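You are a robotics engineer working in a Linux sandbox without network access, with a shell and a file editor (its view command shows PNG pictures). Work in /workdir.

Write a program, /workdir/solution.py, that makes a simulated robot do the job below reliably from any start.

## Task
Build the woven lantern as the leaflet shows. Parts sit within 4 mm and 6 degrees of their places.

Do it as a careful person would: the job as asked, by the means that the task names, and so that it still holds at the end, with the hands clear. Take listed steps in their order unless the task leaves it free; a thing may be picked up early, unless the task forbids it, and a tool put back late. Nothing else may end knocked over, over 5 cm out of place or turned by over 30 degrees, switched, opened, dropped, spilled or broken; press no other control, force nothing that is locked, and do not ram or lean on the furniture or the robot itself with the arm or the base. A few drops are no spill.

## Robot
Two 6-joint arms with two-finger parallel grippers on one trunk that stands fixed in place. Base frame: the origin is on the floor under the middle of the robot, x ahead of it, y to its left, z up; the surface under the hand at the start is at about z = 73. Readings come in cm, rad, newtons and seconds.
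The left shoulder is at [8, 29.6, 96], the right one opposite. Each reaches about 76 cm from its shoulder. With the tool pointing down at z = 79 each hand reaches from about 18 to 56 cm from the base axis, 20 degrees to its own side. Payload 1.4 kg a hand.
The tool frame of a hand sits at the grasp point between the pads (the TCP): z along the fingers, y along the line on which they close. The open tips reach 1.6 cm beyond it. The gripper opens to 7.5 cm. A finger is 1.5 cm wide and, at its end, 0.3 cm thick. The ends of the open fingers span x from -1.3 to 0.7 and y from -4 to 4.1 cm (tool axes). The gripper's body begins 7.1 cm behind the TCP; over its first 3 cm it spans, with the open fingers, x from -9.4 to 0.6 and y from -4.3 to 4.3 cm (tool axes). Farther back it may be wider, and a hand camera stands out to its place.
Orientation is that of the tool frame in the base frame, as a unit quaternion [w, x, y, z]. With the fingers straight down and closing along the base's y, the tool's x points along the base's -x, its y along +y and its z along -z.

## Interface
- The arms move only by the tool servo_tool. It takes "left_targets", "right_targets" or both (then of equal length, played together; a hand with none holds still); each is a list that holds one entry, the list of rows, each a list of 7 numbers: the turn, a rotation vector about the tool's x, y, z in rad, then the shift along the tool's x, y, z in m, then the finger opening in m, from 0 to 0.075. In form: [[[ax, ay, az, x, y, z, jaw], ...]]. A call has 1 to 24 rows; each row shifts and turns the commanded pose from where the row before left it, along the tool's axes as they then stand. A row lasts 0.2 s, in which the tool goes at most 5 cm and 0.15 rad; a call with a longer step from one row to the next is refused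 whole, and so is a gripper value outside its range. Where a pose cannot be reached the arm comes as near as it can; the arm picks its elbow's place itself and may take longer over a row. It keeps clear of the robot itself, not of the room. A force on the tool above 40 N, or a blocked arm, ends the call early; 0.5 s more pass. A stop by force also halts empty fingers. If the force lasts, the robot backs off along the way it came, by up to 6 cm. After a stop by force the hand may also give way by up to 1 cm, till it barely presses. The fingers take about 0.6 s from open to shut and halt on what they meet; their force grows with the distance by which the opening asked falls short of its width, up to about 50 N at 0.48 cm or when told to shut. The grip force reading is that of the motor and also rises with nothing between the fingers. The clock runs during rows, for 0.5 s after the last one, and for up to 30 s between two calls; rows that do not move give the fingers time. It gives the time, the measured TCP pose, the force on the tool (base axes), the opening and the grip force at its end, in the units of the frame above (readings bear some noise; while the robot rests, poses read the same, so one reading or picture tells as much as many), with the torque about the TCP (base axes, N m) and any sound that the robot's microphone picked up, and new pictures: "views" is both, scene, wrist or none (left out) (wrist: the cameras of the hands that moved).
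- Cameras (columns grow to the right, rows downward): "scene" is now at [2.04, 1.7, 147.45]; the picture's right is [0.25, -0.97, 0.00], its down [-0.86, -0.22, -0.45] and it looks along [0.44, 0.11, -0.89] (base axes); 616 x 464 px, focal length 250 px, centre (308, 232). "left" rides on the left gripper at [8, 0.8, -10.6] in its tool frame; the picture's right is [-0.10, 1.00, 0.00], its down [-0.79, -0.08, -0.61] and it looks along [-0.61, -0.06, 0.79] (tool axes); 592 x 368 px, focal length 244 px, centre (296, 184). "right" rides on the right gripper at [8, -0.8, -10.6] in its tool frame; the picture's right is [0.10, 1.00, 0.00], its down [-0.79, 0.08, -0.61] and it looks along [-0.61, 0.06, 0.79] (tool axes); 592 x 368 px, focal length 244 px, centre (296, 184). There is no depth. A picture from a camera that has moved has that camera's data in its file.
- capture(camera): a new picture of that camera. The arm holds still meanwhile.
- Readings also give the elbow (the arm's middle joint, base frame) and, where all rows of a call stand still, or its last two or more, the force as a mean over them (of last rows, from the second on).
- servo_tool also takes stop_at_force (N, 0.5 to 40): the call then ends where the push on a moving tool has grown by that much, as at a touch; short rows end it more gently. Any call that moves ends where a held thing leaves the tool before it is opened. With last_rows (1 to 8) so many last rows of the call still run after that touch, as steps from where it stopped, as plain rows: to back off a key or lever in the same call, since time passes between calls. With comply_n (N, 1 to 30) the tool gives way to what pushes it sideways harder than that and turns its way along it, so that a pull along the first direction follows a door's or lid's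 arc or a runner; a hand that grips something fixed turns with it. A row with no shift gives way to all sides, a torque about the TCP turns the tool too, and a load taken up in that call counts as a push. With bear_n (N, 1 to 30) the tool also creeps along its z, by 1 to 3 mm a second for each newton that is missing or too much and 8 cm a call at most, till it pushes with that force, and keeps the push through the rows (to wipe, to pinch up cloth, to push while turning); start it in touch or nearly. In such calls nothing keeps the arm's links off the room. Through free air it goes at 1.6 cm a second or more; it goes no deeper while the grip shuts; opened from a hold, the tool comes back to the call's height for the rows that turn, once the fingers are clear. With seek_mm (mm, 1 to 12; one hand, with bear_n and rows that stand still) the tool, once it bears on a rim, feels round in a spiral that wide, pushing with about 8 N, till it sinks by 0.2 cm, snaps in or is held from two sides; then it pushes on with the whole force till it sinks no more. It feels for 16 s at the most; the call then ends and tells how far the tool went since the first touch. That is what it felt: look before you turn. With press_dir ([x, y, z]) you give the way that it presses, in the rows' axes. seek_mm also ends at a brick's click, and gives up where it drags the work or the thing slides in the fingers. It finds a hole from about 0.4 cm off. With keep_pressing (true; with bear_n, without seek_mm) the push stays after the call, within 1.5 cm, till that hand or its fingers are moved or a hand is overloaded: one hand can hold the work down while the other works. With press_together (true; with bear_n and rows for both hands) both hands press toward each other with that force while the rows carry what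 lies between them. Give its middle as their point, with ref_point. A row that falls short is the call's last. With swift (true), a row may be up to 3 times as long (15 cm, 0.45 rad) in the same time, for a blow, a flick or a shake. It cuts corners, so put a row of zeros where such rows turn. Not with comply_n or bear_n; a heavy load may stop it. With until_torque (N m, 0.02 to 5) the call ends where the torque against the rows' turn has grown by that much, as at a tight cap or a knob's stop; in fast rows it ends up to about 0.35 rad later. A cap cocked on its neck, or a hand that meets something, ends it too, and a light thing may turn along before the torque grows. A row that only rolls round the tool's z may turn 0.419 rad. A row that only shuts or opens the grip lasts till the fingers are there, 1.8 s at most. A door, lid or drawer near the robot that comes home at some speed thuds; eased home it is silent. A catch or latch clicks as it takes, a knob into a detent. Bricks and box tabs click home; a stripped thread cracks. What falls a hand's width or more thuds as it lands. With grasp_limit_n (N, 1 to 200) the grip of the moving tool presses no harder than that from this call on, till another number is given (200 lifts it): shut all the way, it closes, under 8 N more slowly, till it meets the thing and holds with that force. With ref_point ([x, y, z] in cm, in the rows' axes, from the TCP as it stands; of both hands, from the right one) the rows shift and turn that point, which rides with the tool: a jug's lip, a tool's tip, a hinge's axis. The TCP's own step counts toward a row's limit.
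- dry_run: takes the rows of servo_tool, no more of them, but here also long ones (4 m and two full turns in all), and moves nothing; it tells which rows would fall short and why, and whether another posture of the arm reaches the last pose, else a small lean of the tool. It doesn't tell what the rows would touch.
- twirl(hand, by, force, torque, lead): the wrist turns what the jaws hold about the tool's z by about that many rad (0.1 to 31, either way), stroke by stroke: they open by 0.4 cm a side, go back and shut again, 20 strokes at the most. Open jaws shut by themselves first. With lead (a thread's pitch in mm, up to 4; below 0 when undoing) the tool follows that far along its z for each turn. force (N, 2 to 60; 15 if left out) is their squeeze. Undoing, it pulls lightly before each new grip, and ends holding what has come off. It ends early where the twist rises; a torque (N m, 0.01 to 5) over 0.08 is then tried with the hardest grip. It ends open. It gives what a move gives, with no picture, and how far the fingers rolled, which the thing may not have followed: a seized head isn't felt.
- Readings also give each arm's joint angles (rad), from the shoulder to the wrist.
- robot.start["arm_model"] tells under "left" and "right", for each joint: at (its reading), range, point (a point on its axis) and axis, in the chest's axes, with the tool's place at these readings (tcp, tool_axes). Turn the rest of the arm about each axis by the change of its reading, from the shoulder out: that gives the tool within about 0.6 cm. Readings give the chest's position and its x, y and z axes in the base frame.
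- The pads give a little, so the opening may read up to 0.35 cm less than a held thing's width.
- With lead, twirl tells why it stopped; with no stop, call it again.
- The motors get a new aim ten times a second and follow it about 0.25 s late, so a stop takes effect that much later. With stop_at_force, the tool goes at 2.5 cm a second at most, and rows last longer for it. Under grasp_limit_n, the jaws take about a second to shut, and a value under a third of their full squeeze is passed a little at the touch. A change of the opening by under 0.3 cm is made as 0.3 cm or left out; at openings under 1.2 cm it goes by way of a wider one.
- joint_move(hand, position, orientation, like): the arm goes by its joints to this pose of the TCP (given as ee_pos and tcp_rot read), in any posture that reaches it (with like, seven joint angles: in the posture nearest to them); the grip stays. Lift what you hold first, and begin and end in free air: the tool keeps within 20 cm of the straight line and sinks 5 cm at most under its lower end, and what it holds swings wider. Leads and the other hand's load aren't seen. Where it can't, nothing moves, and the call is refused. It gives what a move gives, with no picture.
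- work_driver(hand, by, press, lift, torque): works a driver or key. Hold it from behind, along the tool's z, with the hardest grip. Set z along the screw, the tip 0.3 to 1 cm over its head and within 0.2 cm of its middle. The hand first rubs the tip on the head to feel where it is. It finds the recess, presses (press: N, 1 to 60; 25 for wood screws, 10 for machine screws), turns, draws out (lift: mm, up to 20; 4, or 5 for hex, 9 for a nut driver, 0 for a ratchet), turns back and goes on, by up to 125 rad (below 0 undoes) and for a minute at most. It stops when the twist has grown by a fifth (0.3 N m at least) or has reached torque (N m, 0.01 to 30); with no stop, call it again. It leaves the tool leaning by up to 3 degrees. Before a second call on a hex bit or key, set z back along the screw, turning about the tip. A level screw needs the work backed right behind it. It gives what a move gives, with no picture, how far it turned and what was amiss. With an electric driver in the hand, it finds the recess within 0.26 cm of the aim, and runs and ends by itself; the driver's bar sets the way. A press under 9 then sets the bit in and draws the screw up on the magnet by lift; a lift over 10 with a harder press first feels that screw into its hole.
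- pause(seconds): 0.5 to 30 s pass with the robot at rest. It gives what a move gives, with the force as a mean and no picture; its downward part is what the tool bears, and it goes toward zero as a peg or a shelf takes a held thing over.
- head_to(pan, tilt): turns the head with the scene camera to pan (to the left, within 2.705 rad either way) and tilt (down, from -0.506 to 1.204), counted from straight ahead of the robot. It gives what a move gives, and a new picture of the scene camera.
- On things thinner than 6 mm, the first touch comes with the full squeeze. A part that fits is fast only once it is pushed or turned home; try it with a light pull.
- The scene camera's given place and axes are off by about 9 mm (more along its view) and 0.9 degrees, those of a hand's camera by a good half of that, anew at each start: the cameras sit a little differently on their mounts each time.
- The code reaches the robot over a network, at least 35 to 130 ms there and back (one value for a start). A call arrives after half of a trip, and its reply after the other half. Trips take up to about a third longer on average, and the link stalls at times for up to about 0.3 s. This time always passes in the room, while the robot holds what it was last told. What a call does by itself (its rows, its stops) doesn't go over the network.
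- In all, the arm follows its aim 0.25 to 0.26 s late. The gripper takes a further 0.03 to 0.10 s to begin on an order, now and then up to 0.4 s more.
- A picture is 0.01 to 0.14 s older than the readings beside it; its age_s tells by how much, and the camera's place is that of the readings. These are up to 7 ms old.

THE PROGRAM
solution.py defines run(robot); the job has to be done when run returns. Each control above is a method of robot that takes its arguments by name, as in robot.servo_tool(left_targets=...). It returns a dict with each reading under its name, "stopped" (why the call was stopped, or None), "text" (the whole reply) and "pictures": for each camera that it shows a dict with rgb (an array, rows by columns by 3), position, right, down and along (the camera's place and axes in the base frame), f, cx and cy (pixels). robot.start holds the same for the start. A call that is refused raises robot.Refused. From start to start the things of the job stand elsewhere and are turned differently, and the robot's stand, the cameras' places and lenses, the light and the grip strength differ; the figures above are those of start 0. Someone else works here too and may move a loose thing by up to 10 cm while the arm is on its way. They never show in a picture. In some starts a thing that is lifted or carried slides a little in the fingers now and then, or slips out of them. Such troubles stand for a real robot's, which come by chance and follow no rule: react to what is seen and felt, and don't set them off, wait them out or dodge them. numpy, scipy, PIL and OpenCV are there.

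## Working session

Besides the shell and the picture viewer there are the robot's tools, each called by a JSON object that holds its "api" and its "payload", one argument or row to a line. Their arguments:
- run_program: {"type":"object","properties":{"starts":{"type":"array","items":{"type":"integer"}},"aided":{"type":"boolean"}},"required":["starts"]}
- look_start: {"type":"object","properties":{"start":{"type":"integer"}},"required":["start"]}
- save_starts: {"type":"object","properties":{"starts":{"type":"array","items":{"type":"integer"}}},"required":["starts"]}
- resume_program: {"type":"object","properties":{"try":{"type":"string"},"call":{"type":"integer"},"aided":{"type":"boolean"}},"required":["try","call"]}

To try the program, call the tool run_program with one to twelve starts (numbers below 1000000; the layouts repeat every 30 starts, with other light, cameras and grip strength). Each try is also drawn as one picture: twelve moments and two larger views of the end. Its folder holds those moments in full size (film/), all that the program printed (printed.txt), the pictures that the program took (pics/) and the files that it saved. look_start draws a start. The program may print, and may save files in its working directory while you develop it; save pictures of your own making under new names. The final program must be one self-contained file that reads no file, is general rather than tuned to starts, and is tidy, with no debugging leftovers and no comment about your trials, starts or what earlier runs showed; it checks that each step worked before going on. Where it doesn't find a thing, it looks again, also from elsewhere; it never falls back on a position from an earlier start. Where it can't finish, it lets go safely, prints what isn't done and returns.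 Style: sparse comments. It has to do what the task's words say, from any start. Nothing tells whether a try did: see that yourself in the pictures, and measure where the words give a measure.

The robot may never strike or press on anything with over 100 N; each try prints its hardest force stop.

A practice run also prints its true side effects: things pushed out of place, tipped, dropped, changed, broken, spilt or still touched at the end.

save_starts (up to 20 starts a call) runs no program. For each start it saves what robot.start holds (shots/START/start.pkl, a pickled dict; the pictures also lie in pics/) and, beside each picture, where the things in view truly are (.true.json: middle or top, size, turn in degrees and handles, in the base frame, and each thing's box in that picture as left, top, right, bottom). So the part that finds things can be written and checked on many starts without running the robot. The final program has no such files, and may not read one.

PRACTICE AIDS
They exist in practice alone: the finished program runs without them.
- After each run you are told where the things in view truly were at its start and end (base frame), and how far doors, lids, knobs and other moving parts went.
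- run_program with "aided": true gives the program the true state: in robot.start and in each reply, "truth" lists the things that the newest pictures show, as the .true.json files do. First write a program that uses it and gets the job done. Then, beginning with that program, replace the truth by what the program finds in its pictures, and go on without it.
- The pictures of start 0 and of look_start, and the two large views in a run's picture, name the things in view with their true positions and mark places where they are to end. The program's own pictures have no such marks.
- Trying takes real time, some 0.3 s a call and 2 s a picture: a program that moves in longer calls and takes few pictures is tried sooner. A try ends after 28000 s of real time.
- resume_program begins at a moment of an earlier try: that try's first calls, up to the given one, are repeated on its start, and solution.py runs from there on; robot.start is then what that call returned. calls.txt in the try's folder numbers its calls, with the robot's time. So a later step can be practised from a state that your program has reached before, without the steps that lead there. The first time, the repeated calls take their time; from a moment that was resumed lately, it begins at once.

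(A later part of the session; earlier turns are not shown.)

```bash
cd /workdir && cat src/a_geom.py src/b_arm.py src/d_room.py src/e_hand.py
```

```text
"""Builds the woven lantern. Lengths are in cm, poses are 4x4 matrices in the base frame."""
import itertools

import cv2
import numpy as np
from scipy import ndimage
from scipy.optimize import least_squares
from scipy.sparse.csgraph import dijkstra
from scipy.spatial.transform import Rotation

TABLE = 73.0
FOOT_R, FOOT_TOP, RING_TOP = 8.0, 75.0, 76.1
HOLE_CIRCLE, HOLE_R, HOLE_DEPTH = 6.15, 0.49, 1.5
LEAN = np.radians(10)
RIB_R, RIB_LEN = 0.4, 18.1
RACK_TOP, RACK_DEPTH = 76.45, 2.95
RACK_BLOCK, RACK_PLATE = np.array([4.34, 8.23, 0]), np.array([4.64, 9.52, 0])
RACK_HOLES = np.array([(x, y, 0) for x in (-2.5, 2.5) for y in (-6.3, -2.1, 2.1, 6.3)])
LEAFLET_UP = np.array([0.45, 0, 0.893])
X, Y, Z = np.eye(3)


class Trouble(Exception):
    """A step did not work."""


def unit(v):
    return v / np.linalg.norm(v, axis=-1, keepdims=True)


def turn(v):
    return Rotation.from_rotvec(v).as_matrix()


def turn_of(R):
    return Rotation.from_matrix(R).as_rotvec()


def pose(p=(0, 0, 0), R=np.eye(3)):
    T = np.eye(4)
    T[:3, :3], T[:3, 3] = R, p
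    return T


def inv(T):
    return pose(-T[:3, :3].T @ T[:3, 3], T[:3, :3].T)


def apply(T, P):
    return np.asarray(P) @ np.swapaxes(T[..., :3, :3], -1, -2) + (T[..., None, :3, 3] if T.ndim > 2 else T[:3, 3])


def nudged(T, v):
    """T turned about its own origin by v[:3] and shifted by v[3:], both along the outer axes."""
    return pose(T[:3, 3] + v[3:], turn(v[:3]) @ T[:3, :3])


def shifted(T, d):
    return pose(T[:3, 3] + d, T[:3, :3])


def offset(A, B):
    return np.r_[turn_of(B[:3, :3] @ A[:3, :3].T), B[:3, 3] - A[:3, 3]]


def level(angle):
    return np.stack([np.cos(angle), np.sin(angle), 0 * np.asarray(angle)], -1)


def around(n):
    return level(np.arange(n) * 2 * np.pi / n)


def heading(v):
    return np.arctan2(v[..., 1], v[..., 0])


def attitude(yaw, tilt):
    """Fingers down, then swung by tilt toward the direction yaw."""
    return turn(yaw * Z) @ turn(-tilt * Y) @ np.diag([-1.0, 1, -1])


def line(a, b, step):
    return np.linspace(a, b, int(np.linalg.norm(np.subtract(b, a)) / step) + 2)


JOINTS = [0, 1, 3, 4, 5, 6]
LEVER = np.array([45, 45, 35, 25, 25, 12.0])
FINGER_Z = np.array([-5.8, -4.5, -3, -2, -1.2, -0.5, 0.5, 1.2, 1.6])
FINGER_THICK = np.array([2.3, 1.97, 1.35, 0.92, 0.62, 0.51, 0.33, 0.2, 0.2])
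FINGER_BACK = np.array([-9.4, -6.9, -4.9, -3.8, -3.1, -2.6, -1.6, -0.9, -0.7])
FINGER_FRONT = 0.66


def hand_balls(gap):
    """Balls (x, y, z, radius) in the tool frame that fill the gripper."""
    balls = []
    for z in (1.35, 0.8, 0.2, -0.5, -1.3, -2.2, -3.2, -4.2, -5.2):
        thick = np.interp(z, FINGER_Z, FINGER_THICK)
        r = max(thick / 2, 0.17)
        for x in line(FINGER_FRONT - r, np.interp(z, FINGER_Z, FINGER_BACK) + r, max(0.7, 2 * r)):
            balls += [(x, s * (gap / 2 + r), z, r) for s in (-1, 1)]
    wide = max(4.3, gap / 2 + 2.3) - 1
    balls += [(x, y, z, 1) for x in line(-8.4, -0.4, 2.1) for y in line(-wide, wide, 2.3) for z in (-6.8, -8.6)]
    balls += [(-4.4, 0, z, 3.1) for z in (-12, -15, -18)]
    balls += [(x, 0, z, 1.2) for x, z in ((0, -13), (2.5, -13), (5, -12.6))]
    return np.array(balls + [(7.9, y, -12.3, 1.9) for y in (-0.6, 0.6)])


class Arm:
    """Kinematics of one arm. Its angles q are true ones: the readings plus the calibrated errors."""

    def __init__(self, start, side):
        model, chest = start["arm_model"][side], np.array(start["chest position"])
        self.at, self.range = np.array(model["at"])[JOINTS], np.array(model["range"])[JOINTS]
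        self.point, self.axis = np.array(model["point"])[JOINTS] + chest, unit(np.array(model["axis"])[JOINTS])
        self.tool0 = pose(model["tcp"] + chest, turn(turn_of(np.array(model["tool_axes"]).T)))
        self.cross = np.cross(np.eye(3), self.axis[:, None])
        self.zero, self.sag, self.shift = np.zeros(6), np.zeros(6), np.zeros(3)

    def links(self, q):
        a = (np.asarray(q) - self.at)[..., None, None]
        L = np.zeros(a.shape[:-2] + (4, 4))
        R = np.eye(3) + np.sin(a) * self.cross + (1 - np.cos(a)) * (self.cross @ self.cross)
        L[..., :3, :3], L[..., :3, 3], L[..., 3, 3] = R, self.point - np.einsum("...ij,...j", R, self.point), 1
        L[..., 0, :3, 3] += self.shift
        for i in range(1, 6):
            L[..., i, :, :] = L[..., i - 1, :, :] @ L[..., i, :, :]
        return L

    def fk(self, q):
        return self.links(q)[..., 5, :, :] @ self.tool0

    def skeleton(self, q):
        L = self.links(q)
        R = L[..., :3, :3]
        points = np.einsum("...ij,...j", R, self.point) + L[..., :3, 3]
        return L[..., 5, :, :] @ self.tool0, points, np.einsum("...ij,...j", R, self.axis)

    def weight(self, q):
        """Gravity's torque on each joint in N m."""
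        T, P, A = self.skeleton(q)
        masses = (P[2], 1.2, 2), (P[3], 1.0, 3), (P[4], 0.5, 4), (apply(T, [-4.4, 0, -11]), 0.9, 6)
        return sum(0.098 * m * np.sum(np.cross(Z, c - P) * A, 1) * (np.arange(6) < n) for c, m, n in masses)

    def true_angles(self, read):
        return read + self.zero + self.sag * self.weight(read)

    def read_angles(self, q):
        return q - self.zero - self.sag * self.weight(q - self.zero)

    def bearing(self, p):
        return heading(np.asarray(p)[:2] - self.point[0, :2])

    def ik(self, goal, q=None, spare=0.06):
        """Angles that give the pose and keep `spare` from the joints' ends, or None."""
        if q is None:
            q = np.array([self.axis[0, 2] * self.bearing(goal[:3, 3]), 0.4, 1.5, 0.9, np.pi / 2, 0])
        low, high = (self.range + self.zero[:, None] + [spare, -spare]).T
        low[2] += 3 * spare
        for _ in range(40):
            T, P, A = self.skeleton(q)
            e = offset(T, goal) * [20, 20, 20, 1, 1, 1]
            if np.abs(e).max() < 0.005:
                return q
            J = np.r_[20 * A.T, np.cross(A, T[:3, 3] - P).T]
            dq = np.linalg.solve(J.T @ J + 0.3 * np.eye(6), J.T @ e)
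            q, before = np.clip(q + dq * min(1, 0.5 / np.abs(dq).max()), low, high), q
            if np.abs(q - before).max() < 1e-5:
                break
        return None

    def balls(self, q, tool_balls):
        """Centres and radii of balls that fill the forearm, the wrist and what rides on the tool."""
        T, P, A = self.skeleton(q)
        elbow, wrist, bend = P[..., 2, :], P[..., 3, :], P[..., 4, :]
        out = A[..., 4, :]
        limb = [(elbow + u * (wrist - elbow), 4.8 - 1.3 * u) for u in np.linspace(0, 1, 6)]
        limb += [(bend, 3.6), (bend + 3 * out, 3.6), ((bend + wrist) / 2, 3.6), (bend - 4 * out, 3.2)]
        centres = np.stack([c for c, _ in limb], -2)
        return np.concatenate([centres, apply(T, tool_balls[:, :3])], -2), np.r_[[r for _, r in limb], tool_balls[:, 3]]


def rod(a, b, radius):
    def distance(P):
        u = np.clip(np.sum((P - a) * (b - a), -1) / np.sum((b - a) ** 2, -1), 0, 1)
        return np.linalg.norm(P - a - u[..., None] * (b - a), axis=-1) - radius
    return distance


def beyond(d):
    return np.linalg.norm(np.maximum(d, 0), axis=-1) + np.minimum(d.max(-1), 0)


def box(T, half):
    return lambda P: beyond(np.abs(apply(inv(T), P)) - half)


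def drum(centre, radius, top):
    return lambda P: beyond(np.stack([np.linalg.norm(P[..., :2] - centre[:2], axis=-1) - radius, P[..., 2] - top], -1))


def leaflet_solid(T):
    board, stand = box(T @ pose([10, 0, 13]), [10.5, 21.5, 14]), T[:3, :3] @ np.cross(LEAFLET_UP, Y)
    return lambda P: np.maximum(board(P), (P - T[:3, 3]) @ stand - 0.5)


def cloud(centres, radii):
    def distance(P):
        squares = np.sum(P ** 2, -1)[..., None] - 2 * P @ centres.T + np.sum(centres ** 2, 1)
        return np.min(np.sqrt(np.maximum(squares, 0)) - radii, -1)
    return distance


def moved(balls, T):
    balls = np.asarray(balls)
    return np.c_[apply(T, balls[:, :3]), balls[:, 3]]


def rib_balls(rib):
    return np.c_[apply(rib, line(0 * Z, RIB_LEN * Z, 0.75)), np.full(26, RIB_R)]


def rib_solid(rib):
    return rod(rib[:3, 3], apply(rib, (RIB_LEN - RIB_R) * Z), RIB_R + 0.05)


def shortest_way(start, goal, clearance, margin, low, high):
    """Corners of a path in joint space that keeps the margin, but for its ends, where there may be less."""
    ends = np.array([start, goal])
    at_ends = clearance(ends)

    def free(q):
        from_ends = np.linalg.norm((q[:, None] - ends) * LEVER, axis=-1)
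        return clearance(q) >= np.minimum(margin, np.min(at_ends - 0.15 + 0.12 * from_ends, 1))

    def passable(a, b):
        steps = line(a * LEVER, b * LEVER, 1.0) / LEVER
        return free(steps[::5]).all() and free(steps).all()

    if passable(start, goal):
        return [start, goal]
    random, nodes, known = np.random.default_rng(0), ends, {(0, 1): False}
    for width in (6, 10, 14, 20, 26):
        along = np.clip(random.uniform(-0.25, 1.25, (90, 1)), 0, 1)
        new = np.clip(start + along * (goal - start) + random.normal(size=(90, 6)) * width / np.maximum(LEVER, 30), low, high)
        nodes = np.vstack([nodes, new[clearance(new) > margin]])
        cost = np.linalg.norm((nodes[:, None] - nodes) * LEVER, axis=-1) + 4
        for (i, j), good in known.items():
            cost[i, j] = cost[j, i] = cost[i, j] * good
        for _ in range(250):
            before = dijkstra(cost, indices=1, return_predecessors=True)[1]
            if before[0] < 0:
                break
            way = [0]
            while way[-1] != 1:
                way.append(before[way[-1]])
            for i, j in map(sorted, zip(way, way[1:])):
                if (i, j) not in known:
                    known[i, j] = passable(nodes[i], nodes[j])
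                if not known[i, j]:
                    cost[i, j] = cost[j, i] = 0
                    break
            else:
                return list(nodes[way])
    raise Trouble("there is no free way for the arm")


class Hand:
    """Moves one arm in true poses and keeps it clear of the room's solids."""

    def __init__(self, robot, side, solids):
        self.robot, self.side, self.solids = robot, side, solids
        self.arm, self.as_read = Arm(robot.start, side), Arm(robot.start, side)
        self.take(robot.start)
        self.aim, self.jaw, self.first_gap = self.read, 7.5, self.gap
        self.table = table_colour(robot.start["pictures"][side])
        self.nominal_mount = inv(self.arm.fk(self.read)) @ View(robot.start["pictures"][side]).T
        self.mount, self.other, self.calibrated = self.nominal_mount, None, False
        self.hold(None, None)

    def hold(self, name, held):
        """Notes what is in the fingers, and its pose in the tool frame."""
        self.holds, self.held = name, held
        self.load = NO_BALLS if name is None else rib_balls(held) if name == "rib" else SHAPES[name].balls(held)

    def check_hold(self):
        if self.holds and abs(self.gap - self.jaw) < 0.25:
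            name = self.holds
            self.hold(None, None)
            raise Trouble(f"the {name} is not in the fingers")

    def take(self, reply):
        self.reply = reply
        self.read = np.array(reply[self.side + "_joint angles"])[JOINTS]
        self.gap = reply[self.side + "_finger_gap"]
        self.force = np.array(reply[self.side + "_contact_force"])

    @property
    def q(self):
        return self.arm.true_angles(self.read)

    @property
    def T(self):
        return self.arm.fk(self.q)

    def clearance(self, q, ignore=(), jaw=None, load=None):
        riders = np.vstack([hand_balls(self.gap if jaw is None else jaw), self.load if load is None else load])
        P, radii = self.arm.balls(q, riders)
        solids = [solid for name, solid in self.solids.items() if name not in ignore]
        if "arm" not in ignore:
            solids.append(cloud(*self.other.arm.balls(self.other.q, np.vstack([COARSE_HAND, self.other.load[::3]]))))
        room = np.min([(solid(P) - radii).min(-1) for solid in solids], 0)
        return np.minimum(room, self.from_body(q, riders))

    def from_body(self, q, riders):
        """How far the hand is from the trunk and the upper arm, less what the robot itself keeps clear."""
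        T, joints, _ = self.as_read.skeleton(q - self.arm.zero)
        P, joints = apply(T, riders[:, :3]), joints[..., None, :]
        shoulder = rod(self.arm.point[0] - 6 * Z, self.arm.point[0] + 3 * Z, 3.8)
        upper_arm = rod(joints[..., 1, :, :], joints[..., 2, :, :], 3.8)
        return np.min([(part(P) - riders[:, 3]).min(-1) for part in (PLATE, MAST, shoulder, upper_arm)], 0) - 1.7

    def play(self, aims, jaw=None, step=4.5, rest=0, picture=False):
        """Runs through commanded joint angles. The jaws close at the outset, but open only at the end."""
        jaw = self.jaw if jaw is None else jaw
        rows, last, on_the_way, self.jaw = [], self.aim, min(jaw, self.jaw), jaw
        for aim in aims:
            fine = self.arm.fk(np.linspace(last, aim, 9))
            sizes = np.linalg.norm([offset(a, b).reshape(2, 3) for a, b in zip(fine, fine[1:])], axis=2)
            poses = self.arm.fk(np.linspace(last, aim, int(8 * np.max(sizes / [min(0.135, step / 20), step])) + 2))
            rows += [offset(pose(), inv(a) @ b) * [1, 1, 1, 0.01, 0.01, 0.01] for a, b in zip(poses, poses[1:])]
            last = aim
        rows = [[*map(float, row), on_the_way / 100] for row in rows]
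        rows += [[0] * 6 + [jaw / 100]] * max(rest, 3 * (jaw > on_the_way))
        for i in range(0, len(rows), 24):
            views = "wrist" if picture and i + 24 >= len(rows) else "none"
            self.take(self.robot.servo_tool(**{self.side + "_targets": [rows[i:i + 24]]}, views=views))
            self.aim = self.read
            self.check_hold()
            if self.reply["stopped"] or "out of reach" in self.reply["text"]:
                raise Trouble(f"the {self.side} arm was held up")
        self.aim = last

    def travel(self, q, margin=2.0, ignore=(), **options):
        """Goes to these angles round whatever stands in the way."""
        low, high = (self.arm.range + [0.15, -0.15]).T
        way = shortest_way(self.q, q, lambda q: self.clearance(q, ignore), margin, low, high)
        aims = [self.arm.read_angles(corner) for corner in way[1:]]
        self.play(np.repeat(aims, 2, axis=0), **options)

    def glide(self, goal, **options):
        """Goes straight to a pose."""
        start, q, aims = self.T, self.q, []
        lead, way = self.aim - self.read, offset(start, goal)
        for u in line(0, 1, 1.5 / (np.linalg.norm(way * [20, 20, 20, 1, 1, 1]) + 0.1))[1:]:
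            q = self.arm.ik(nudged(start, u * way), q, 0.01)
            if q is None:
                raise Trouble("a pose is out of reach")
            aims.append(self.arm.read_angles(q) + lead * (1 - u))
        self.play(aims, **options)

    def nudge(self, step, **options):
        """Moves the command by a small turn about the TCP and a shift."""
        T, P, A = self.arm.skeleton(self.q)
        J = np.r_[A.T, np.cross(A, T[:3, 3] - P).T] * [[20], [20], [20], [1], [1], [1]]
        dq = np.linalg.solve(J.T @ J + 0.5 * np.eye(6), J.T @ (step * [20, 20, 20, 1, 1, 1]))
        self.play([self.aim + dq], **options)

    def correction(self, goal, point):
        """The step that brings a point of the tool to its place in the goal; its attitude matters less."""
        T = self.T
        spin = offset(T, goal)[:3]
        spin *= max(0, 1 - 0.006 / (np.linalg.norm(spin) + 1e-9))
        return np.r_[spin, apply(goal, point) - apply(T, point) - np.cross(spin, T[:3, :3] @ point)]

    def settle(self, goal, within=0.2, point=np.zeros(3), tries=4):
        for _ in range(tries):
            if np.linalg.norm(apply(goal, point) - apply(self.T, point)) < within:
                break
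            self.nudge(0.8 * self.correction(goal, point))

    def judge(self, poses, ignore=(), jaw=None, load=None):
        """The least clearance over these poses, from the joints' ends too, or None if one is out of reach."""
        qs = [None]
        for T in poses:
            qs.append(self.arm.ik(T, qs[-1]))
            if qs[-1] is None:
                return None
        qs = np.array(qs[1:])
        return min(self.clearance(qs, ignore, jaw, load).min(), 12 * np.abs(qs[..., None] - self.arm.range).min())

    def choose(self, options, enough, ignore=(), jaw=None, load=None):
        """From (cost, poses, result) options, the result with the best clearance less cost, and that clearance."""
        best = -np.inf, None, -np.inf
        for cost, poses, result in sorted(options, key=lambda option: option[0]):
            if enough - cost <= best[0]:
                break
            room = self.judge(poses, ignore, jaw, load)
            if room is not None and min(room, enough) - cost > best[0]:
                best = min(room, enough) - cost, result, room
        return best[1:]

    def go(self, goal, **options):
        q = self.arm.ik(goal)
        if q is None:
            raise Trouble("a pose is out of reach")
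        self.travel(q, **options)

    def grip(self, jaw):
        self.play([], jaw, rest=3)

    def let_go(self, jaw):
        self.hold(None, None)
        self.grip(jaw)

    def rise(self, shift, **options):
        """Backs off by a shift; the hand swings outward at the end of its reach, and gives way to the trunk."""
        axis, own = np.cross(level(self.arm.bearing(self.T[:3, 3])), Z), hand_balls(self.gap)
        for ahead, swing in itertools.product((0, 1, 2.5, 5), (0, 0.05, 0.1, 0.2, 0.3)):
            goal = nudged(self.T, np.r_[swing * axis, shift + ahead * X])
            q = self.arm.ik(goal, self.q, 0.03)
            if q is not None and self.from_body(q, own) > 0.1:
                return self.glide(goal, step=1.5, **options)

    def park(self):
        if np.abs(self.read - PARKED).max() > 0.1:
            self.travel(self.arm.true_angles(PARKED))

    def view(self, hidden=None):
        """The newest picture; with hidden balls given, the robot is masked as well."""
        pictures = self.reply["pictures"]
        if self.side not in pictures:
            pictures = self.robot.capture(camera=self.side)["pictures"]
        hidden = () if hidden is None else np.vstack([hidden, PLATE_EDGE, moved(hand_balls(self.gap), self.T)])
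        return View(pictures[self.side], self.T @ self.mount, self.table, hidden)


PARKED = np.array([-1.4, 0.02, 1.68, 1.4, 1.57, 0])
NO_BALLS = np.zeros((0, 4))
PLATE, MAST = box(pose([0, 0, 83]), [15.2, 42.2, 2.5]), rod(85 * Z, 150 * Z, 4.5)
PLATE_EDGE = np.array([(x, y, 85, 1.5) for x in (15, 13, 11) for y in range(-42, 43)])
COARSE_HAND = np.array([(0, 0, -0.5, 2.5), (-3, 0, -4, 4), (-4.4, 0, -8, 6.8), (-4.4, 0, -15, 4), (7, 0, -12, 3.5)])
```

```bash
cd /workdir && cat src/f_calib.py src/g_ribs.py
```

```text
class Sighting:
    """The steps that tell where the things and the hands truly are."""

    def furnish(self):
        """Builds the room's solids from what is known."""
        self.solids.clear()
        self.solids["table"] = lambda P: P[..., 2] - TABLE
        self.solids["sill"] = lambda P: 82 - P[..., 0]
        self.solids["leaflet"] = leaflet_solid(self.leaflet)
        self.solids["foot"] = drum(self.foot[:3, 3], FOOT_R, FOOT_TOP + 0.2)
        self.solids["ring"] = drum(self.foot[:3, 3], 2.4, RING_TOP + 5.7 * ("candle" in self.placed))
        self.solids["block"] = box(self.rack @ pose(-2.5 * Z), RACK_PLATE + 2.5 * Z)
        self.solids.update({("rack", slot): rib_solid(self.racked(slot)) for slot in self.slots})
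        self.solids.update({("rib", hole): rib_solid(self.planted(hole)) for hole in self.holes})
        self.solids.update({name: SHAPES[name].solid(self.seat(name)) for name in self.placed})
        self.solids.update({name: SHAPES[name].solid(T) for name, T in self.at.items()})

    def scene_views(self):
        for hand in self.hands:
            hand.park()
        for pan, tilt in ((0.25, 1.0), (0, 1.1), (0.5, 0.9)):
            view = View(self.robot.head_to(pan=pan, tilt=tilt)["pictures"]["scene"])
            view.T = shifted(view.T, self.scene_error)
            yield view

    def get_bearings(self):
        """Finds everything with the scene camera, then calibrates the left hand on the foot and the rack."""
        self.scene_error = np.zeros(3)
        for view in self.scene_views():
            found, rack, leaflet = search_table(view, SHAPES), search_rack(view), search_leaflet(view)
            if "foot" in found and rack is not None and leaflet is not None:
                break
        else:
            raise Trouble("the foot, the rack or the leaflet is not to be seen")
        self.foot, self.rack, self.leaflet = shifted(found.pop("foot"), (FOOT_TOP - TABLE) * Z), rack, leaflet
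        self.at, seen = found, self.foot
        self.furnish()
        self.foot, self.rack = self.calibrate_hand(self.left, [
            (self.foot, find_foot, ((0, 0, 17), (0.7, 0.35, 14), (0, 0.6, 16), (-0.7, 0.35, 14))),
            (self.rack, find_rack, ((0, 0.3, 20), (0.5, 0.6, 19)))], [0.02, 1, 1])
        self.scene_error = offset(seen, self.foot)[3:]
        self.note("bearings", self.foot[:3, 3], self.rack[:3, 3], self.scene_error, list(found))
        self.leaflet = shifted(leaflet, self.scene_error)
        self.at = {name: shifted(T, self.scene_error) for name, T in found.items()}
        self.furnish()

    def ready(self, hand):
        """Makes way for this hand, and calibrates it on the rack before its first use."""
        hand.other.park()
        if not hand.calibrated:
            views = (0, 0.15, 22), (0.7, 0.45, 19), (0, 0.7, 20), (-0.7, 0.45, 19)
            self.calibrate_hand(hand, [(self.rack, find_rack, views)], [0.002, 0.05, 0.05])

    def calibrate_hand(self, hand, marks, doubt):
        """Looks at marks, given as (pose, finder, views), from several sides; returns their poses."""
        fingers = fit_fingers(View(self.robot.start["pictures"][hand.side], hand.nominal_mount), hand.first_gap)
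        hand.mount, sightings, poses = inv(fingers[0]) @ hand.nominal_mount, [], [mark[0] for mark in marks]
        for mark, (_, find, views) in enumerate(marks):
            for yaw, tilt, distance in views:
                if self.look_at(hand, poses[mark][:3, 3], yaw, tilt, distance):
                    view = hand.view()
                    T, information, quality = find(view, poses[mark])
                    self.note("sight", hand.side, mark, offset(poses[mark], T), quality)
                    if quality > 0.5:
                        sightings.append((mark, hand.read, view.T, T, information))
                        hand.mount, poses, misfit = calibrate(hand.arm, hand.nominal_mount, fingers, sightings, poses, doubt)
            if 2 * sum(sighting[0] == mark for sighting in sightings) < len(views):
                raise Trouble("the hand's camera does not find the foot or the rack")
        self.note("zero", np.degrees(hand.arm.zero), hand.arm.shift, misfit)
        if misfit > 2.5:
            raise Trouble("the sightings do not agree")
        hand.calibrated = True
        return poses

    def lookout(self, hand, spot, yaw, tilt, distance, ignore=()):
        """Angles from which the hand's camera sees the spot well, as near as may be to the pose asked."""
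        changes = np.mgrid[-1.6:1.61:0.4, -0.8:0.81:0.2, 0:13:4].reshape(3, -1).T
        screens = [solid for name, solid in self.solids.items() if name not in ignore and name[0] not in ("rib", "rack")]
        for swing, more, farther in changes[np.argsort(np.abs(changes) @ [1.1, 1.3, 0.07], kind="stable")]:
            R = attitude(hand.arm.bearing(spot) + yaw + swing, tilt + more)
            T = pose(spot - R @ [-2, 0, distance + farther], R)
            sight = line(spot + 2 * Z, (T @ hand.mount)[:3, 3], 1.0)[4:]
            if min(solid(sight).min() for solid in screens) > 1 and PLATE(sight).min() > 3:
                q = hand.arm.ik(T)
                if q is not None and hand.clearance(q, jaw=7.5) > (2 if hand.calibrated else 4):
                    return q
        return None

    def look_at(self, hand, *where):
        q = self.lookout(hand, *where)
        if q is not None:
            hand.travel(q, 1.8 if hand.calibrated else 3.5, jaw=None if hand.holds else 7.5, rest=1, picture=True)
        return q is not None

    def locate(self, hand, name):
        """Takes a close look at a loose part."""
        for yaw in (0, 0.7):
            if self.look_at(hand, self.at[name][:3, 3], yaw, 0.3, 13, [name]):
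                T, score = find_part(hand.view(NO_BALLS), SHAPES[name], self.at[name], 4)
                self.note("locate", hand.side, name, offset(self.at[name], T)[3:], score)
                if score > 0.5:
                    self.at[name] = T
                    return self.furnish()
        del self.at[name]
        self.furnish()
        raise Trouble(f"the {name} is not where it was seen")

    def survey(self, name=None):
        """Looks for all loose parts anew, and for the named one from other places too."""
        names = [other for other in list(SHAPES)[1:] if other not in self.placed]

        def search(view):
            found = search_table(view, names)
            self.at.update({n: T for n, T in found.items() if self.solids["foot"](T[:3, 3]) > 0})
            self.furnish()
            self.note("survey", {n: T[:2, 3] for n, T in found.items()})
            return name is None or name in self.at

        if any(map(search, self.scene_views())):
            return
        names = [name]
        for spot in [np.array([x, y, TABLE]) for x in (20, 58, 40) for y in (15, 35, 55, -10, -30)]:
            hand = self.left if spot[1] > 0 else self.right
            hand.other.park()
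            if self.look_at(hand, spot, 0, 0.2, 22) and search(hand.view(NO_BALLS)):
                return
        raise Trouble(f"the {name} is nowhere to be seen")

    def lantern_views(self):
        """Pictures of the lantern from two sides, set right by the foot's rim."""
        hand, where = self.left, (0.3, 25, self.lantern())
        self.ready(hand)
        views = [hand.view(NO_BALLS) for yaw in (0.8, -0.8) if self.look_at(hand, self.foot[:3, 3], yaw, *where)]
        foot, quality = anchor(views, self.foot, [self.solids[name] for name in self.placed])
        self.note("anchor", offset(self.foot, foot)[3:5], round(quality, 2))
        if len(views) < 2 or quality < 0.2:
            raise Trouble("the foot is not in its place")
        self.foot = foot
        self.furnish()
        return views

    def refind_foot(self):
        self.ready(self.left)
        for yaw in (0, 0.7, -0.7):
            if self.look_at(self.left, self.foot[:3, 3], yaw, 0.3, 20, list(SHAPES) + ["ring"]):
                T, _, quality = find_foot(self.left.view(), self.foot, 11)
                self.note("foot", offset(self.foot, turned_like(T, self.foot)), quality)
                if quality > 0.4:
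                    yaw = heading(turned_like(T, self.foot)[:3, 0])
                    self.foot = pose([*T[:2, 3], FOOT_TOP], turn(yaw * Z))
                    return self.furnish()
        raise Trouble("the foot is not to be seen")


def top_grip(slant, point=(-0.2, 0, 0.3), depth=1.1):
    """A rib's pose in the frame of a tool that holds it by its top, its tip slanted toward the camera."""
    R = attitude(0, slant).T
    return pose(point - (RIB_LEN - depth) * R[:, 2], R)


class Ribs:
    """The steps that carry the ribs from the rack to the foot. Only the left hand plants them."""

    def racked(self, slot):
        return pose(apply(self.rack, RACK_HOLES[slot] - RACK_DEPTH * Z))

    def planted(self, hole, more=0.04, sideways=None):
        """The pose of a rib that stands in this hole of the foot, and leans by more than the hole does."""
        out = self.foot[:3, :3] @ around(8)[hole]
        sideways = self.holes.get(hole, 0) if sideways is None else sideways
        R = turn((LEAN + more) * np.cross(out, Z) - sideways * out)
        return pose(self.foot[:3, 3] + HOLE_CIRCLE * out, R) @ pose(-HOLE_DEPTH * Z)

    def top_grips(self, hand):
        """Grips on a rib's top, the best first. The left camera has to see the rib's tip."""
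        if hand is self.right:
            return [top_grip(slant) for slant in np.radians([30, 38, 22, 46])]
        camera = View(self.robot.start["pictures"]["left"], hand.mount)
        grips = [top_grip(slant) for slant in np.radians(np.arange(25, 10, -0.5))]
        return [min(grips, key=lambda held: abs(camera.pixel(held[:3, 3])[1] - row)) for row in (36, 27, 20)]

    def draw_plan(self, hand, slot, rib):
        """The poses above, on and after the grip of a rib in the rack, with that grip; and their clearance."""
        bearing, options = hand.arm.bearing(rib[:3, 3]), []
        steps = pose(3.3 * Z, turn(-0.04 * Y)), pose(), pose(3.8 * Z, turn(-0.045 * Y))
        for rank, held in enumerate(self.top_grips(hand)):
            for yaw in np.radians([0, 12, -12, 25, -25, 40, -40]):
                poses = [rib @ pose(R=turn((bearing + yaw) * Z)) @ step @ inv(held) for step in steps]
                options.append((0.6 * abs(yaw) + 0.15 * rank, poses, (*poses, held)))
        return hand.choose(options, 1.2, [("rack", slot), "arm"], 2.8)

    def add_rib(self):
        if not self.left.holds and not self.right.holds:
            self.fetch_rib()
        if self.left.holds and not self.good_grip:
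            self.hand_over(self.left)
        if self.right.holds:
            self.hand_over(self.right)
        far = lambda hole: np.linalg.norm(self.planted(hole)[:3, 3] - self.left.arm.point[0])
        self.plant_rib(max(set(range(8)) - set(self.holes), key=far))

    def fetch_rib(self):
        for least in (0.7, 0.3):
            for hand in self.hands:
                for slot in sorted(self.slots, key=lambda slot: np.linalg.norm(self.racked(slot)[:3, 3] - hand.arm.point[0])):
                    if self.draw_plan(hand, slot, self.racked(slot))[1] > least:
                        return self.draw_rib(hand, slot)
        raise Trouble("no rib is in reach")

    def draw_rib(self, hand, slot):
        self.ready(hand)
        first = self.draw_plan(hand, slot, self.racked(slot))[0]
        if first is None:
            raise Trouble("a rib is out of reach")
        hand.go(first[0], jaw=2.8, rest=1, picture=True)
        rib, sure = find_standing_rib(hand.view(), self.racked(slot))
        self.note("rack", hand.side, slot, apply(rib, RIB_LEN * Z) - self.racked(slot)[:3, 3], sure)
        if sure < 0.9:
            raise Trouble("a rib is not in its place in the rack")
        _, grip, lifted, held = self.draw_plan(hand, slot, rib)[0] or first
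        self.grasp_rib(hand, grip, held)
        self.slots.remove(slot)
        self.furnish()
        hand.glide(lifted, step=1.2)

    def grasp_rib(self, hand, grip, held):
        hand.glide(grip, step=1.5)
        hand.settle(grip, 0.15)
        hand.grip(0)
        if not 0.4 < hand.gap < 1:
            hand.grip(2.8)
            raise Trouble("the fingers missed a rib")
        hand.hold("rib", shifted(held, (inv(hand.T) @ grip)[:3, 3] * [1, 0, 1]))
        self.good_grip = True

    def meeting(self, giver):
        """How a rib is held out to the other hand: the giver's pose, the taker's poses and the taker's grip."""
        taker, best = giver.other, (0, None)
        held, across = self.top_grips(taker)[0], np.sign(taker.arm.point[0, 1])
        spins = [pose(R=turn(angle * Z)) for angle in np.radians(np.arange(0, 360, 20))]
        for swing, rise, x in itertools.product((0, 0.4, -0.4), (0, 0.4, -0.4), (34, 40)):
            up = np.cos(rise) * level(across * (np.pi / 2 + swing)) + np.sin(rise) * Z
            rib = upright([x, 0, 107] - RIB_LEN / 2 * up, [x, 0, 107] + RIB_LEN / 2 * up)
            offers = [rib @ spin @ pose(RIB_LEN * Z, turn(np.pi * X)) @ inv(giver.held) for spin in spins]
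            offer, room = giver.choose([(0, [T, shifted(T, -4 * up)], T) for T in offers], 4, ["arm"])
            if room > best[0]:
                steps = [(pose(7 * Z, turn(s * 0.6 * Z)), pose(3.5 * Z), pose()) for s in (-1, 1)]
                takes = [[rib @ spin @ step @ inv(held) for step in some] for spin in spins for some in steps]
                take, also = taker.choose([(0, poses, poses) for poses in takes], 4, ["arm"], 2.8)
                best = max(best, (min(room, also), (offer, take, held)), key=lambda option: option[0])
                if best[0] > 2.5:
                    break
        if best[1] is None:
            raise Trouble("the hands cannot meet")
        return best[1]

    def hand_over(self, giver):
        taker = giver.other
        if not taker.calibrated:
            self.ready(taker)
        self.ready(giver)
        offer, (aside, before, grip), held = self.meeting(giver)
        giver.go(offer, rest=1)
        rib = giver.T @ inv(offer) @ grip @ held
        taker.go(aside, jaw=2.8, rest=1, picture=True)
        views = [taker.view()]
        taker.glide(before, step=2.5, rest=1, picture=True)
        seen, sure = find_offered_rib(views + [taker.view()], rib)
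        self.note("offer", giver.side, apply(seen, RIB_LEN * Z) - apply(rib, RIB_LEN * Z), offset(rib, seen)[:3], sure)
        if sure < 0.8:
            raise Trouble("the rib that is held out is not to be seen")
        self.grasp_rib(taker, seen @ inv(held), held)
        giver.let_go(2.8)
        giver.rise(-4 * rib[:3, 2])
        giver.park()

    def hole_options(self, hole):
        """Ways to plant a rib: it hovers with its tip beside the hole, so that the camera sees both."""
        hand, seat = self.left, self.planted(hole, -0.01)
        mouth, bearing = apply(seat, HOLE_DEPTH * Z), hand.arm.bearing(seat[:3, 3])
        others = [solid for name, solid in self.solids.items() if name[0] == "rib" or name == "ring"]
        for yaw in np.radians(np.arange(-60, 61, 10)):
            R = seat[:3, :3] @ turn((bearing + yaw) * Z)
            eye = (pose(mouth, R) @ inv(hand.held) @ hand.mount)[:3, 3]
            sight = (eye - mouth) / ((eye - mouth) @ R[:, 2])
            for side, back in itertools.product((1, -1), (0, 0.06)):
                tip = mouth + 1.3 * sight + 1.35 * side * R[:, 1]
                hover = upright(tip, mouth + 1.3 * sight + R @ [-back * RIB_LEN, 0, RIB_LEN], R)
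                lines = np.vstack([line(end + sight, eye, 0.5) for end in (mouth, tip)])
                hidden = any(solid(lines).min() < 0.55 for solid in others)
                poses = [T @ inv(hand.held) for T in (hover, pose(mouth, R @ turn(-back * Y)), pose(seat[:3, 3], R))]
                yield 0.5 * abs(yaw) + 3 * back + hidden, poses, (poses[0], R, back, sight)

    def plant_rib(self, hole):
        hand = self.left
        self.ready(hand)
        expected = apply(self.planted(hole), HOLE_DEPTH * Z)
        for attempt in range(6):
            choice, room = hand.choose(self.hole_options(hole), 0.7, ["foot", "table"], 1.4, NO_BALLS)
            if choice is None or room < 0:
                break
            hover, R, back, sight = choice
            if attempt:
                hand.glide(hover, step=1, rest=1, picture=True)
            else:
                hand.go(hover, margin=1.5, rest=1, picture=True)
            view = hand.view()
            held, sure = find_held_rib(view, hand.T, hand.held)
            mouth, quality = find_hole(view, expected)
            self.note("over", hole, round(room, 2), mouth - expected, round(quality, 2), held[:3, 3], apply(held, RIB_LEN * Z), round(sure, 2))
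            if quality < 0.4 or np.linalg.norm(mouth - expected) > 0.7:
                raise Trouble("a hole of the foot is not in its place")
            if sure < 0.25:
                break
            hand.hold("rib", held)
            aim, inward = mouth + 0.04 * max(attempt - 1, 0) * level(2.4 * attempt), unit(np.cross(Z, R[:, 2]))

            def at(height):
                tip, deep = aim + height * R[:, 2] + max(height + 0.2, 0) * (sight - R[:, 2]), np.clip(-height, 0, 1)
                return pose(tip, turn(0.03 * deep * inward) @ R @ turn(back * (deep - 1) * Y)) @ inv(held)

            if self.insert(at, aim, R[:, 2], 2.3) > 0.8:
                return self.release_rib(hole, mouth - expected)
            hand.glide(at(0.9), step=0.7)
        self.good_grip = False
        raise Trouble("a rib does not go into its hole")

    def insert(self, at, mouth, up, deepest):
        """Lowers the load in short steps along at(height) until it is held up; returns how deep it has got."""
        hand, tip = self.left, self.left.held[:3, 3]
        hand.glide(at(1.15), step=1)
        height = asked = (apply(hand.T, tip) - mouth) @ up
        waits = 0
        while (hand.force @ up < 3.2 or height > 0.6) and height - asked < 0.8 and height > -deepest:
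            aside = np.linalg.norm(apply(at(height), tip) - apply(hand.T, tip))
            wait = height > 0.1 and aside > 0.08 + 0.25 * height and waits < 6
            step = 0 if wait else 0.35 if height > 0.7 else 0.25
            gain = 0.6 if height > -0.3 else 0.3
            hand.nudge(offset(at(height), at(height - step)) + gain * hand.correction(at(height), tip))
            height, asked, waits = (apply(hand.T, tip) - mouth) @ up, asked - step, waits + wait
            self.note("   in", round(asked, 2), round(height, 2), apply(hand.T, tip) - apply(at(height), tip), round(hand.force @ up, 1))
        hand.play([hand.aim + 0.5 * (hand.read - hand.aim)])
        return -height

    def release_rib(self, hole, error):
        """Leans the planted rib straight toward the middle, lets it go and sees that it stands."""
        hand, goal = self.left, shifted(self.planted(hole, 0.03), error)
        top, up = apply(hand.held, RIB_LEN * Z), goal[:3, 2]
        for _ in range(5):
            amiss = np.cross(up, np.cross(apply(goal, RIB_LEN * Z) - apply(hand.T, top), up))
            self.note("   top", amiss)
            if np.linalg.norm(amiss) < 0.14:
                break
            hand.nudge(0.7 * np.r_[np.cross(up, amiss) / RIB_LEN, amiss])
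        hand.let_go(1.6)
        hand.rise(3.4 * up, rest=1, picture=True)
        rib, sure = find_standing_rib(hand.view(), shifted(self.planted(hole), error), 0.9)
        self.note("stands", hole, apply(rib, RIB_LEN * Z) - apply(self.planted(hole), RIB_LEN * Z) - error, sure)
        if sure < 0.75:
            raise Trouble("a rib does not stand in its hole")
        self.holes[hole] = 0
        self.furnish()

    def true_ribs(self):
        """Whether all ribs stand straight; those that have slid sideways in their holes are set right."""
        if len(self.holes) < 8:
            return False
        views, leans = self.lantern_views(), np.mgrid[0.02:0.061:0.01, -0.08:0.081:0.004].reshape(2, -1).T
        tops = [np.array([apply(self.planted(hole, *lean), RIB_LEN * Z) for lean in leans]) for hole in range(8)]
        picks, fits = find_rib_tops(views, [self.planted(hole, 0.04, 0)[:3, 3] for hole in range(8)], tops, 0.3)
        self.holes = {hole: leans[picks[hole], 1] for hole in range(8) if fits[hole] > 0.3}
        self.note("leans", 7.55 * leans[picks, 1], np.array(fits))
        self.furnish()
        crooked = [hole for hole, sideways in self.holes.items() if abs(sideways) > 0.022]
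        for hole in sorted(crooked, key=lambda hole: -abs(self.holes[hole])):
            self.straighten(hole)
        return len(self.holes) == 8 and not crooked

    def straighten(self, hole):
        """Takes a planted rib by its top, with one finger inside the circle of ribs and one outside."""
        hand, rib, options = self.left, self.planted(hole, 0.025), []
        bearing, out = hand.arm.bearing(rib[:3, 3]), heading(rib[:3, 3] - self.foot[:3, 3])
        for yaw, slant, x in itertools.product(np.radians(np.arange(-100, 101, 10)), (0.2, 0.45, 0), (-0.1, 0.3, -0.6)):
            held, askew = top_grip(slant, (x, 0, 0.8), 0.4), abs(np.cos(bearing + yaw - out))
            tool = rib @ pose(R=turn((bearing + yaw) * Z)) @ inv(held)
            cost = 0.1 * abs(yaw) + 0.5 * askew + 0.3 * abs(x + 0.1) + 0.2 * abs(slant - 0.2)
            options.append((cost, [shifted(tool, 3 * Z), tool], (tool, held)))
        choice, room = hand.choose(options, 0.6, [("rib", hole)], 2.0)
        if room < 0:
            return
        tool, held = choice
        hand.go(shifted(tool, 3 * Z), margin=1.5, jaw=2.0, rest=1, picture=True)
        seen, sure = find_standing_rib(hand.view(), self.planted(hole), 0.5)
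        error = (apply(seen, RIB_LEN * Z) - apply(self.planted(hole), RIB_LEN * Z)) * [1, 1, 0]
        self.note("straighten", hole, round(room, 2), error, round(sure, 2))
        self.grasp_rib(hand, shifted(tool, error), held)
        del self.holes[hole]
        self.good_grip = False
        self.furnish()
        self.release_rib(hole, error)
```

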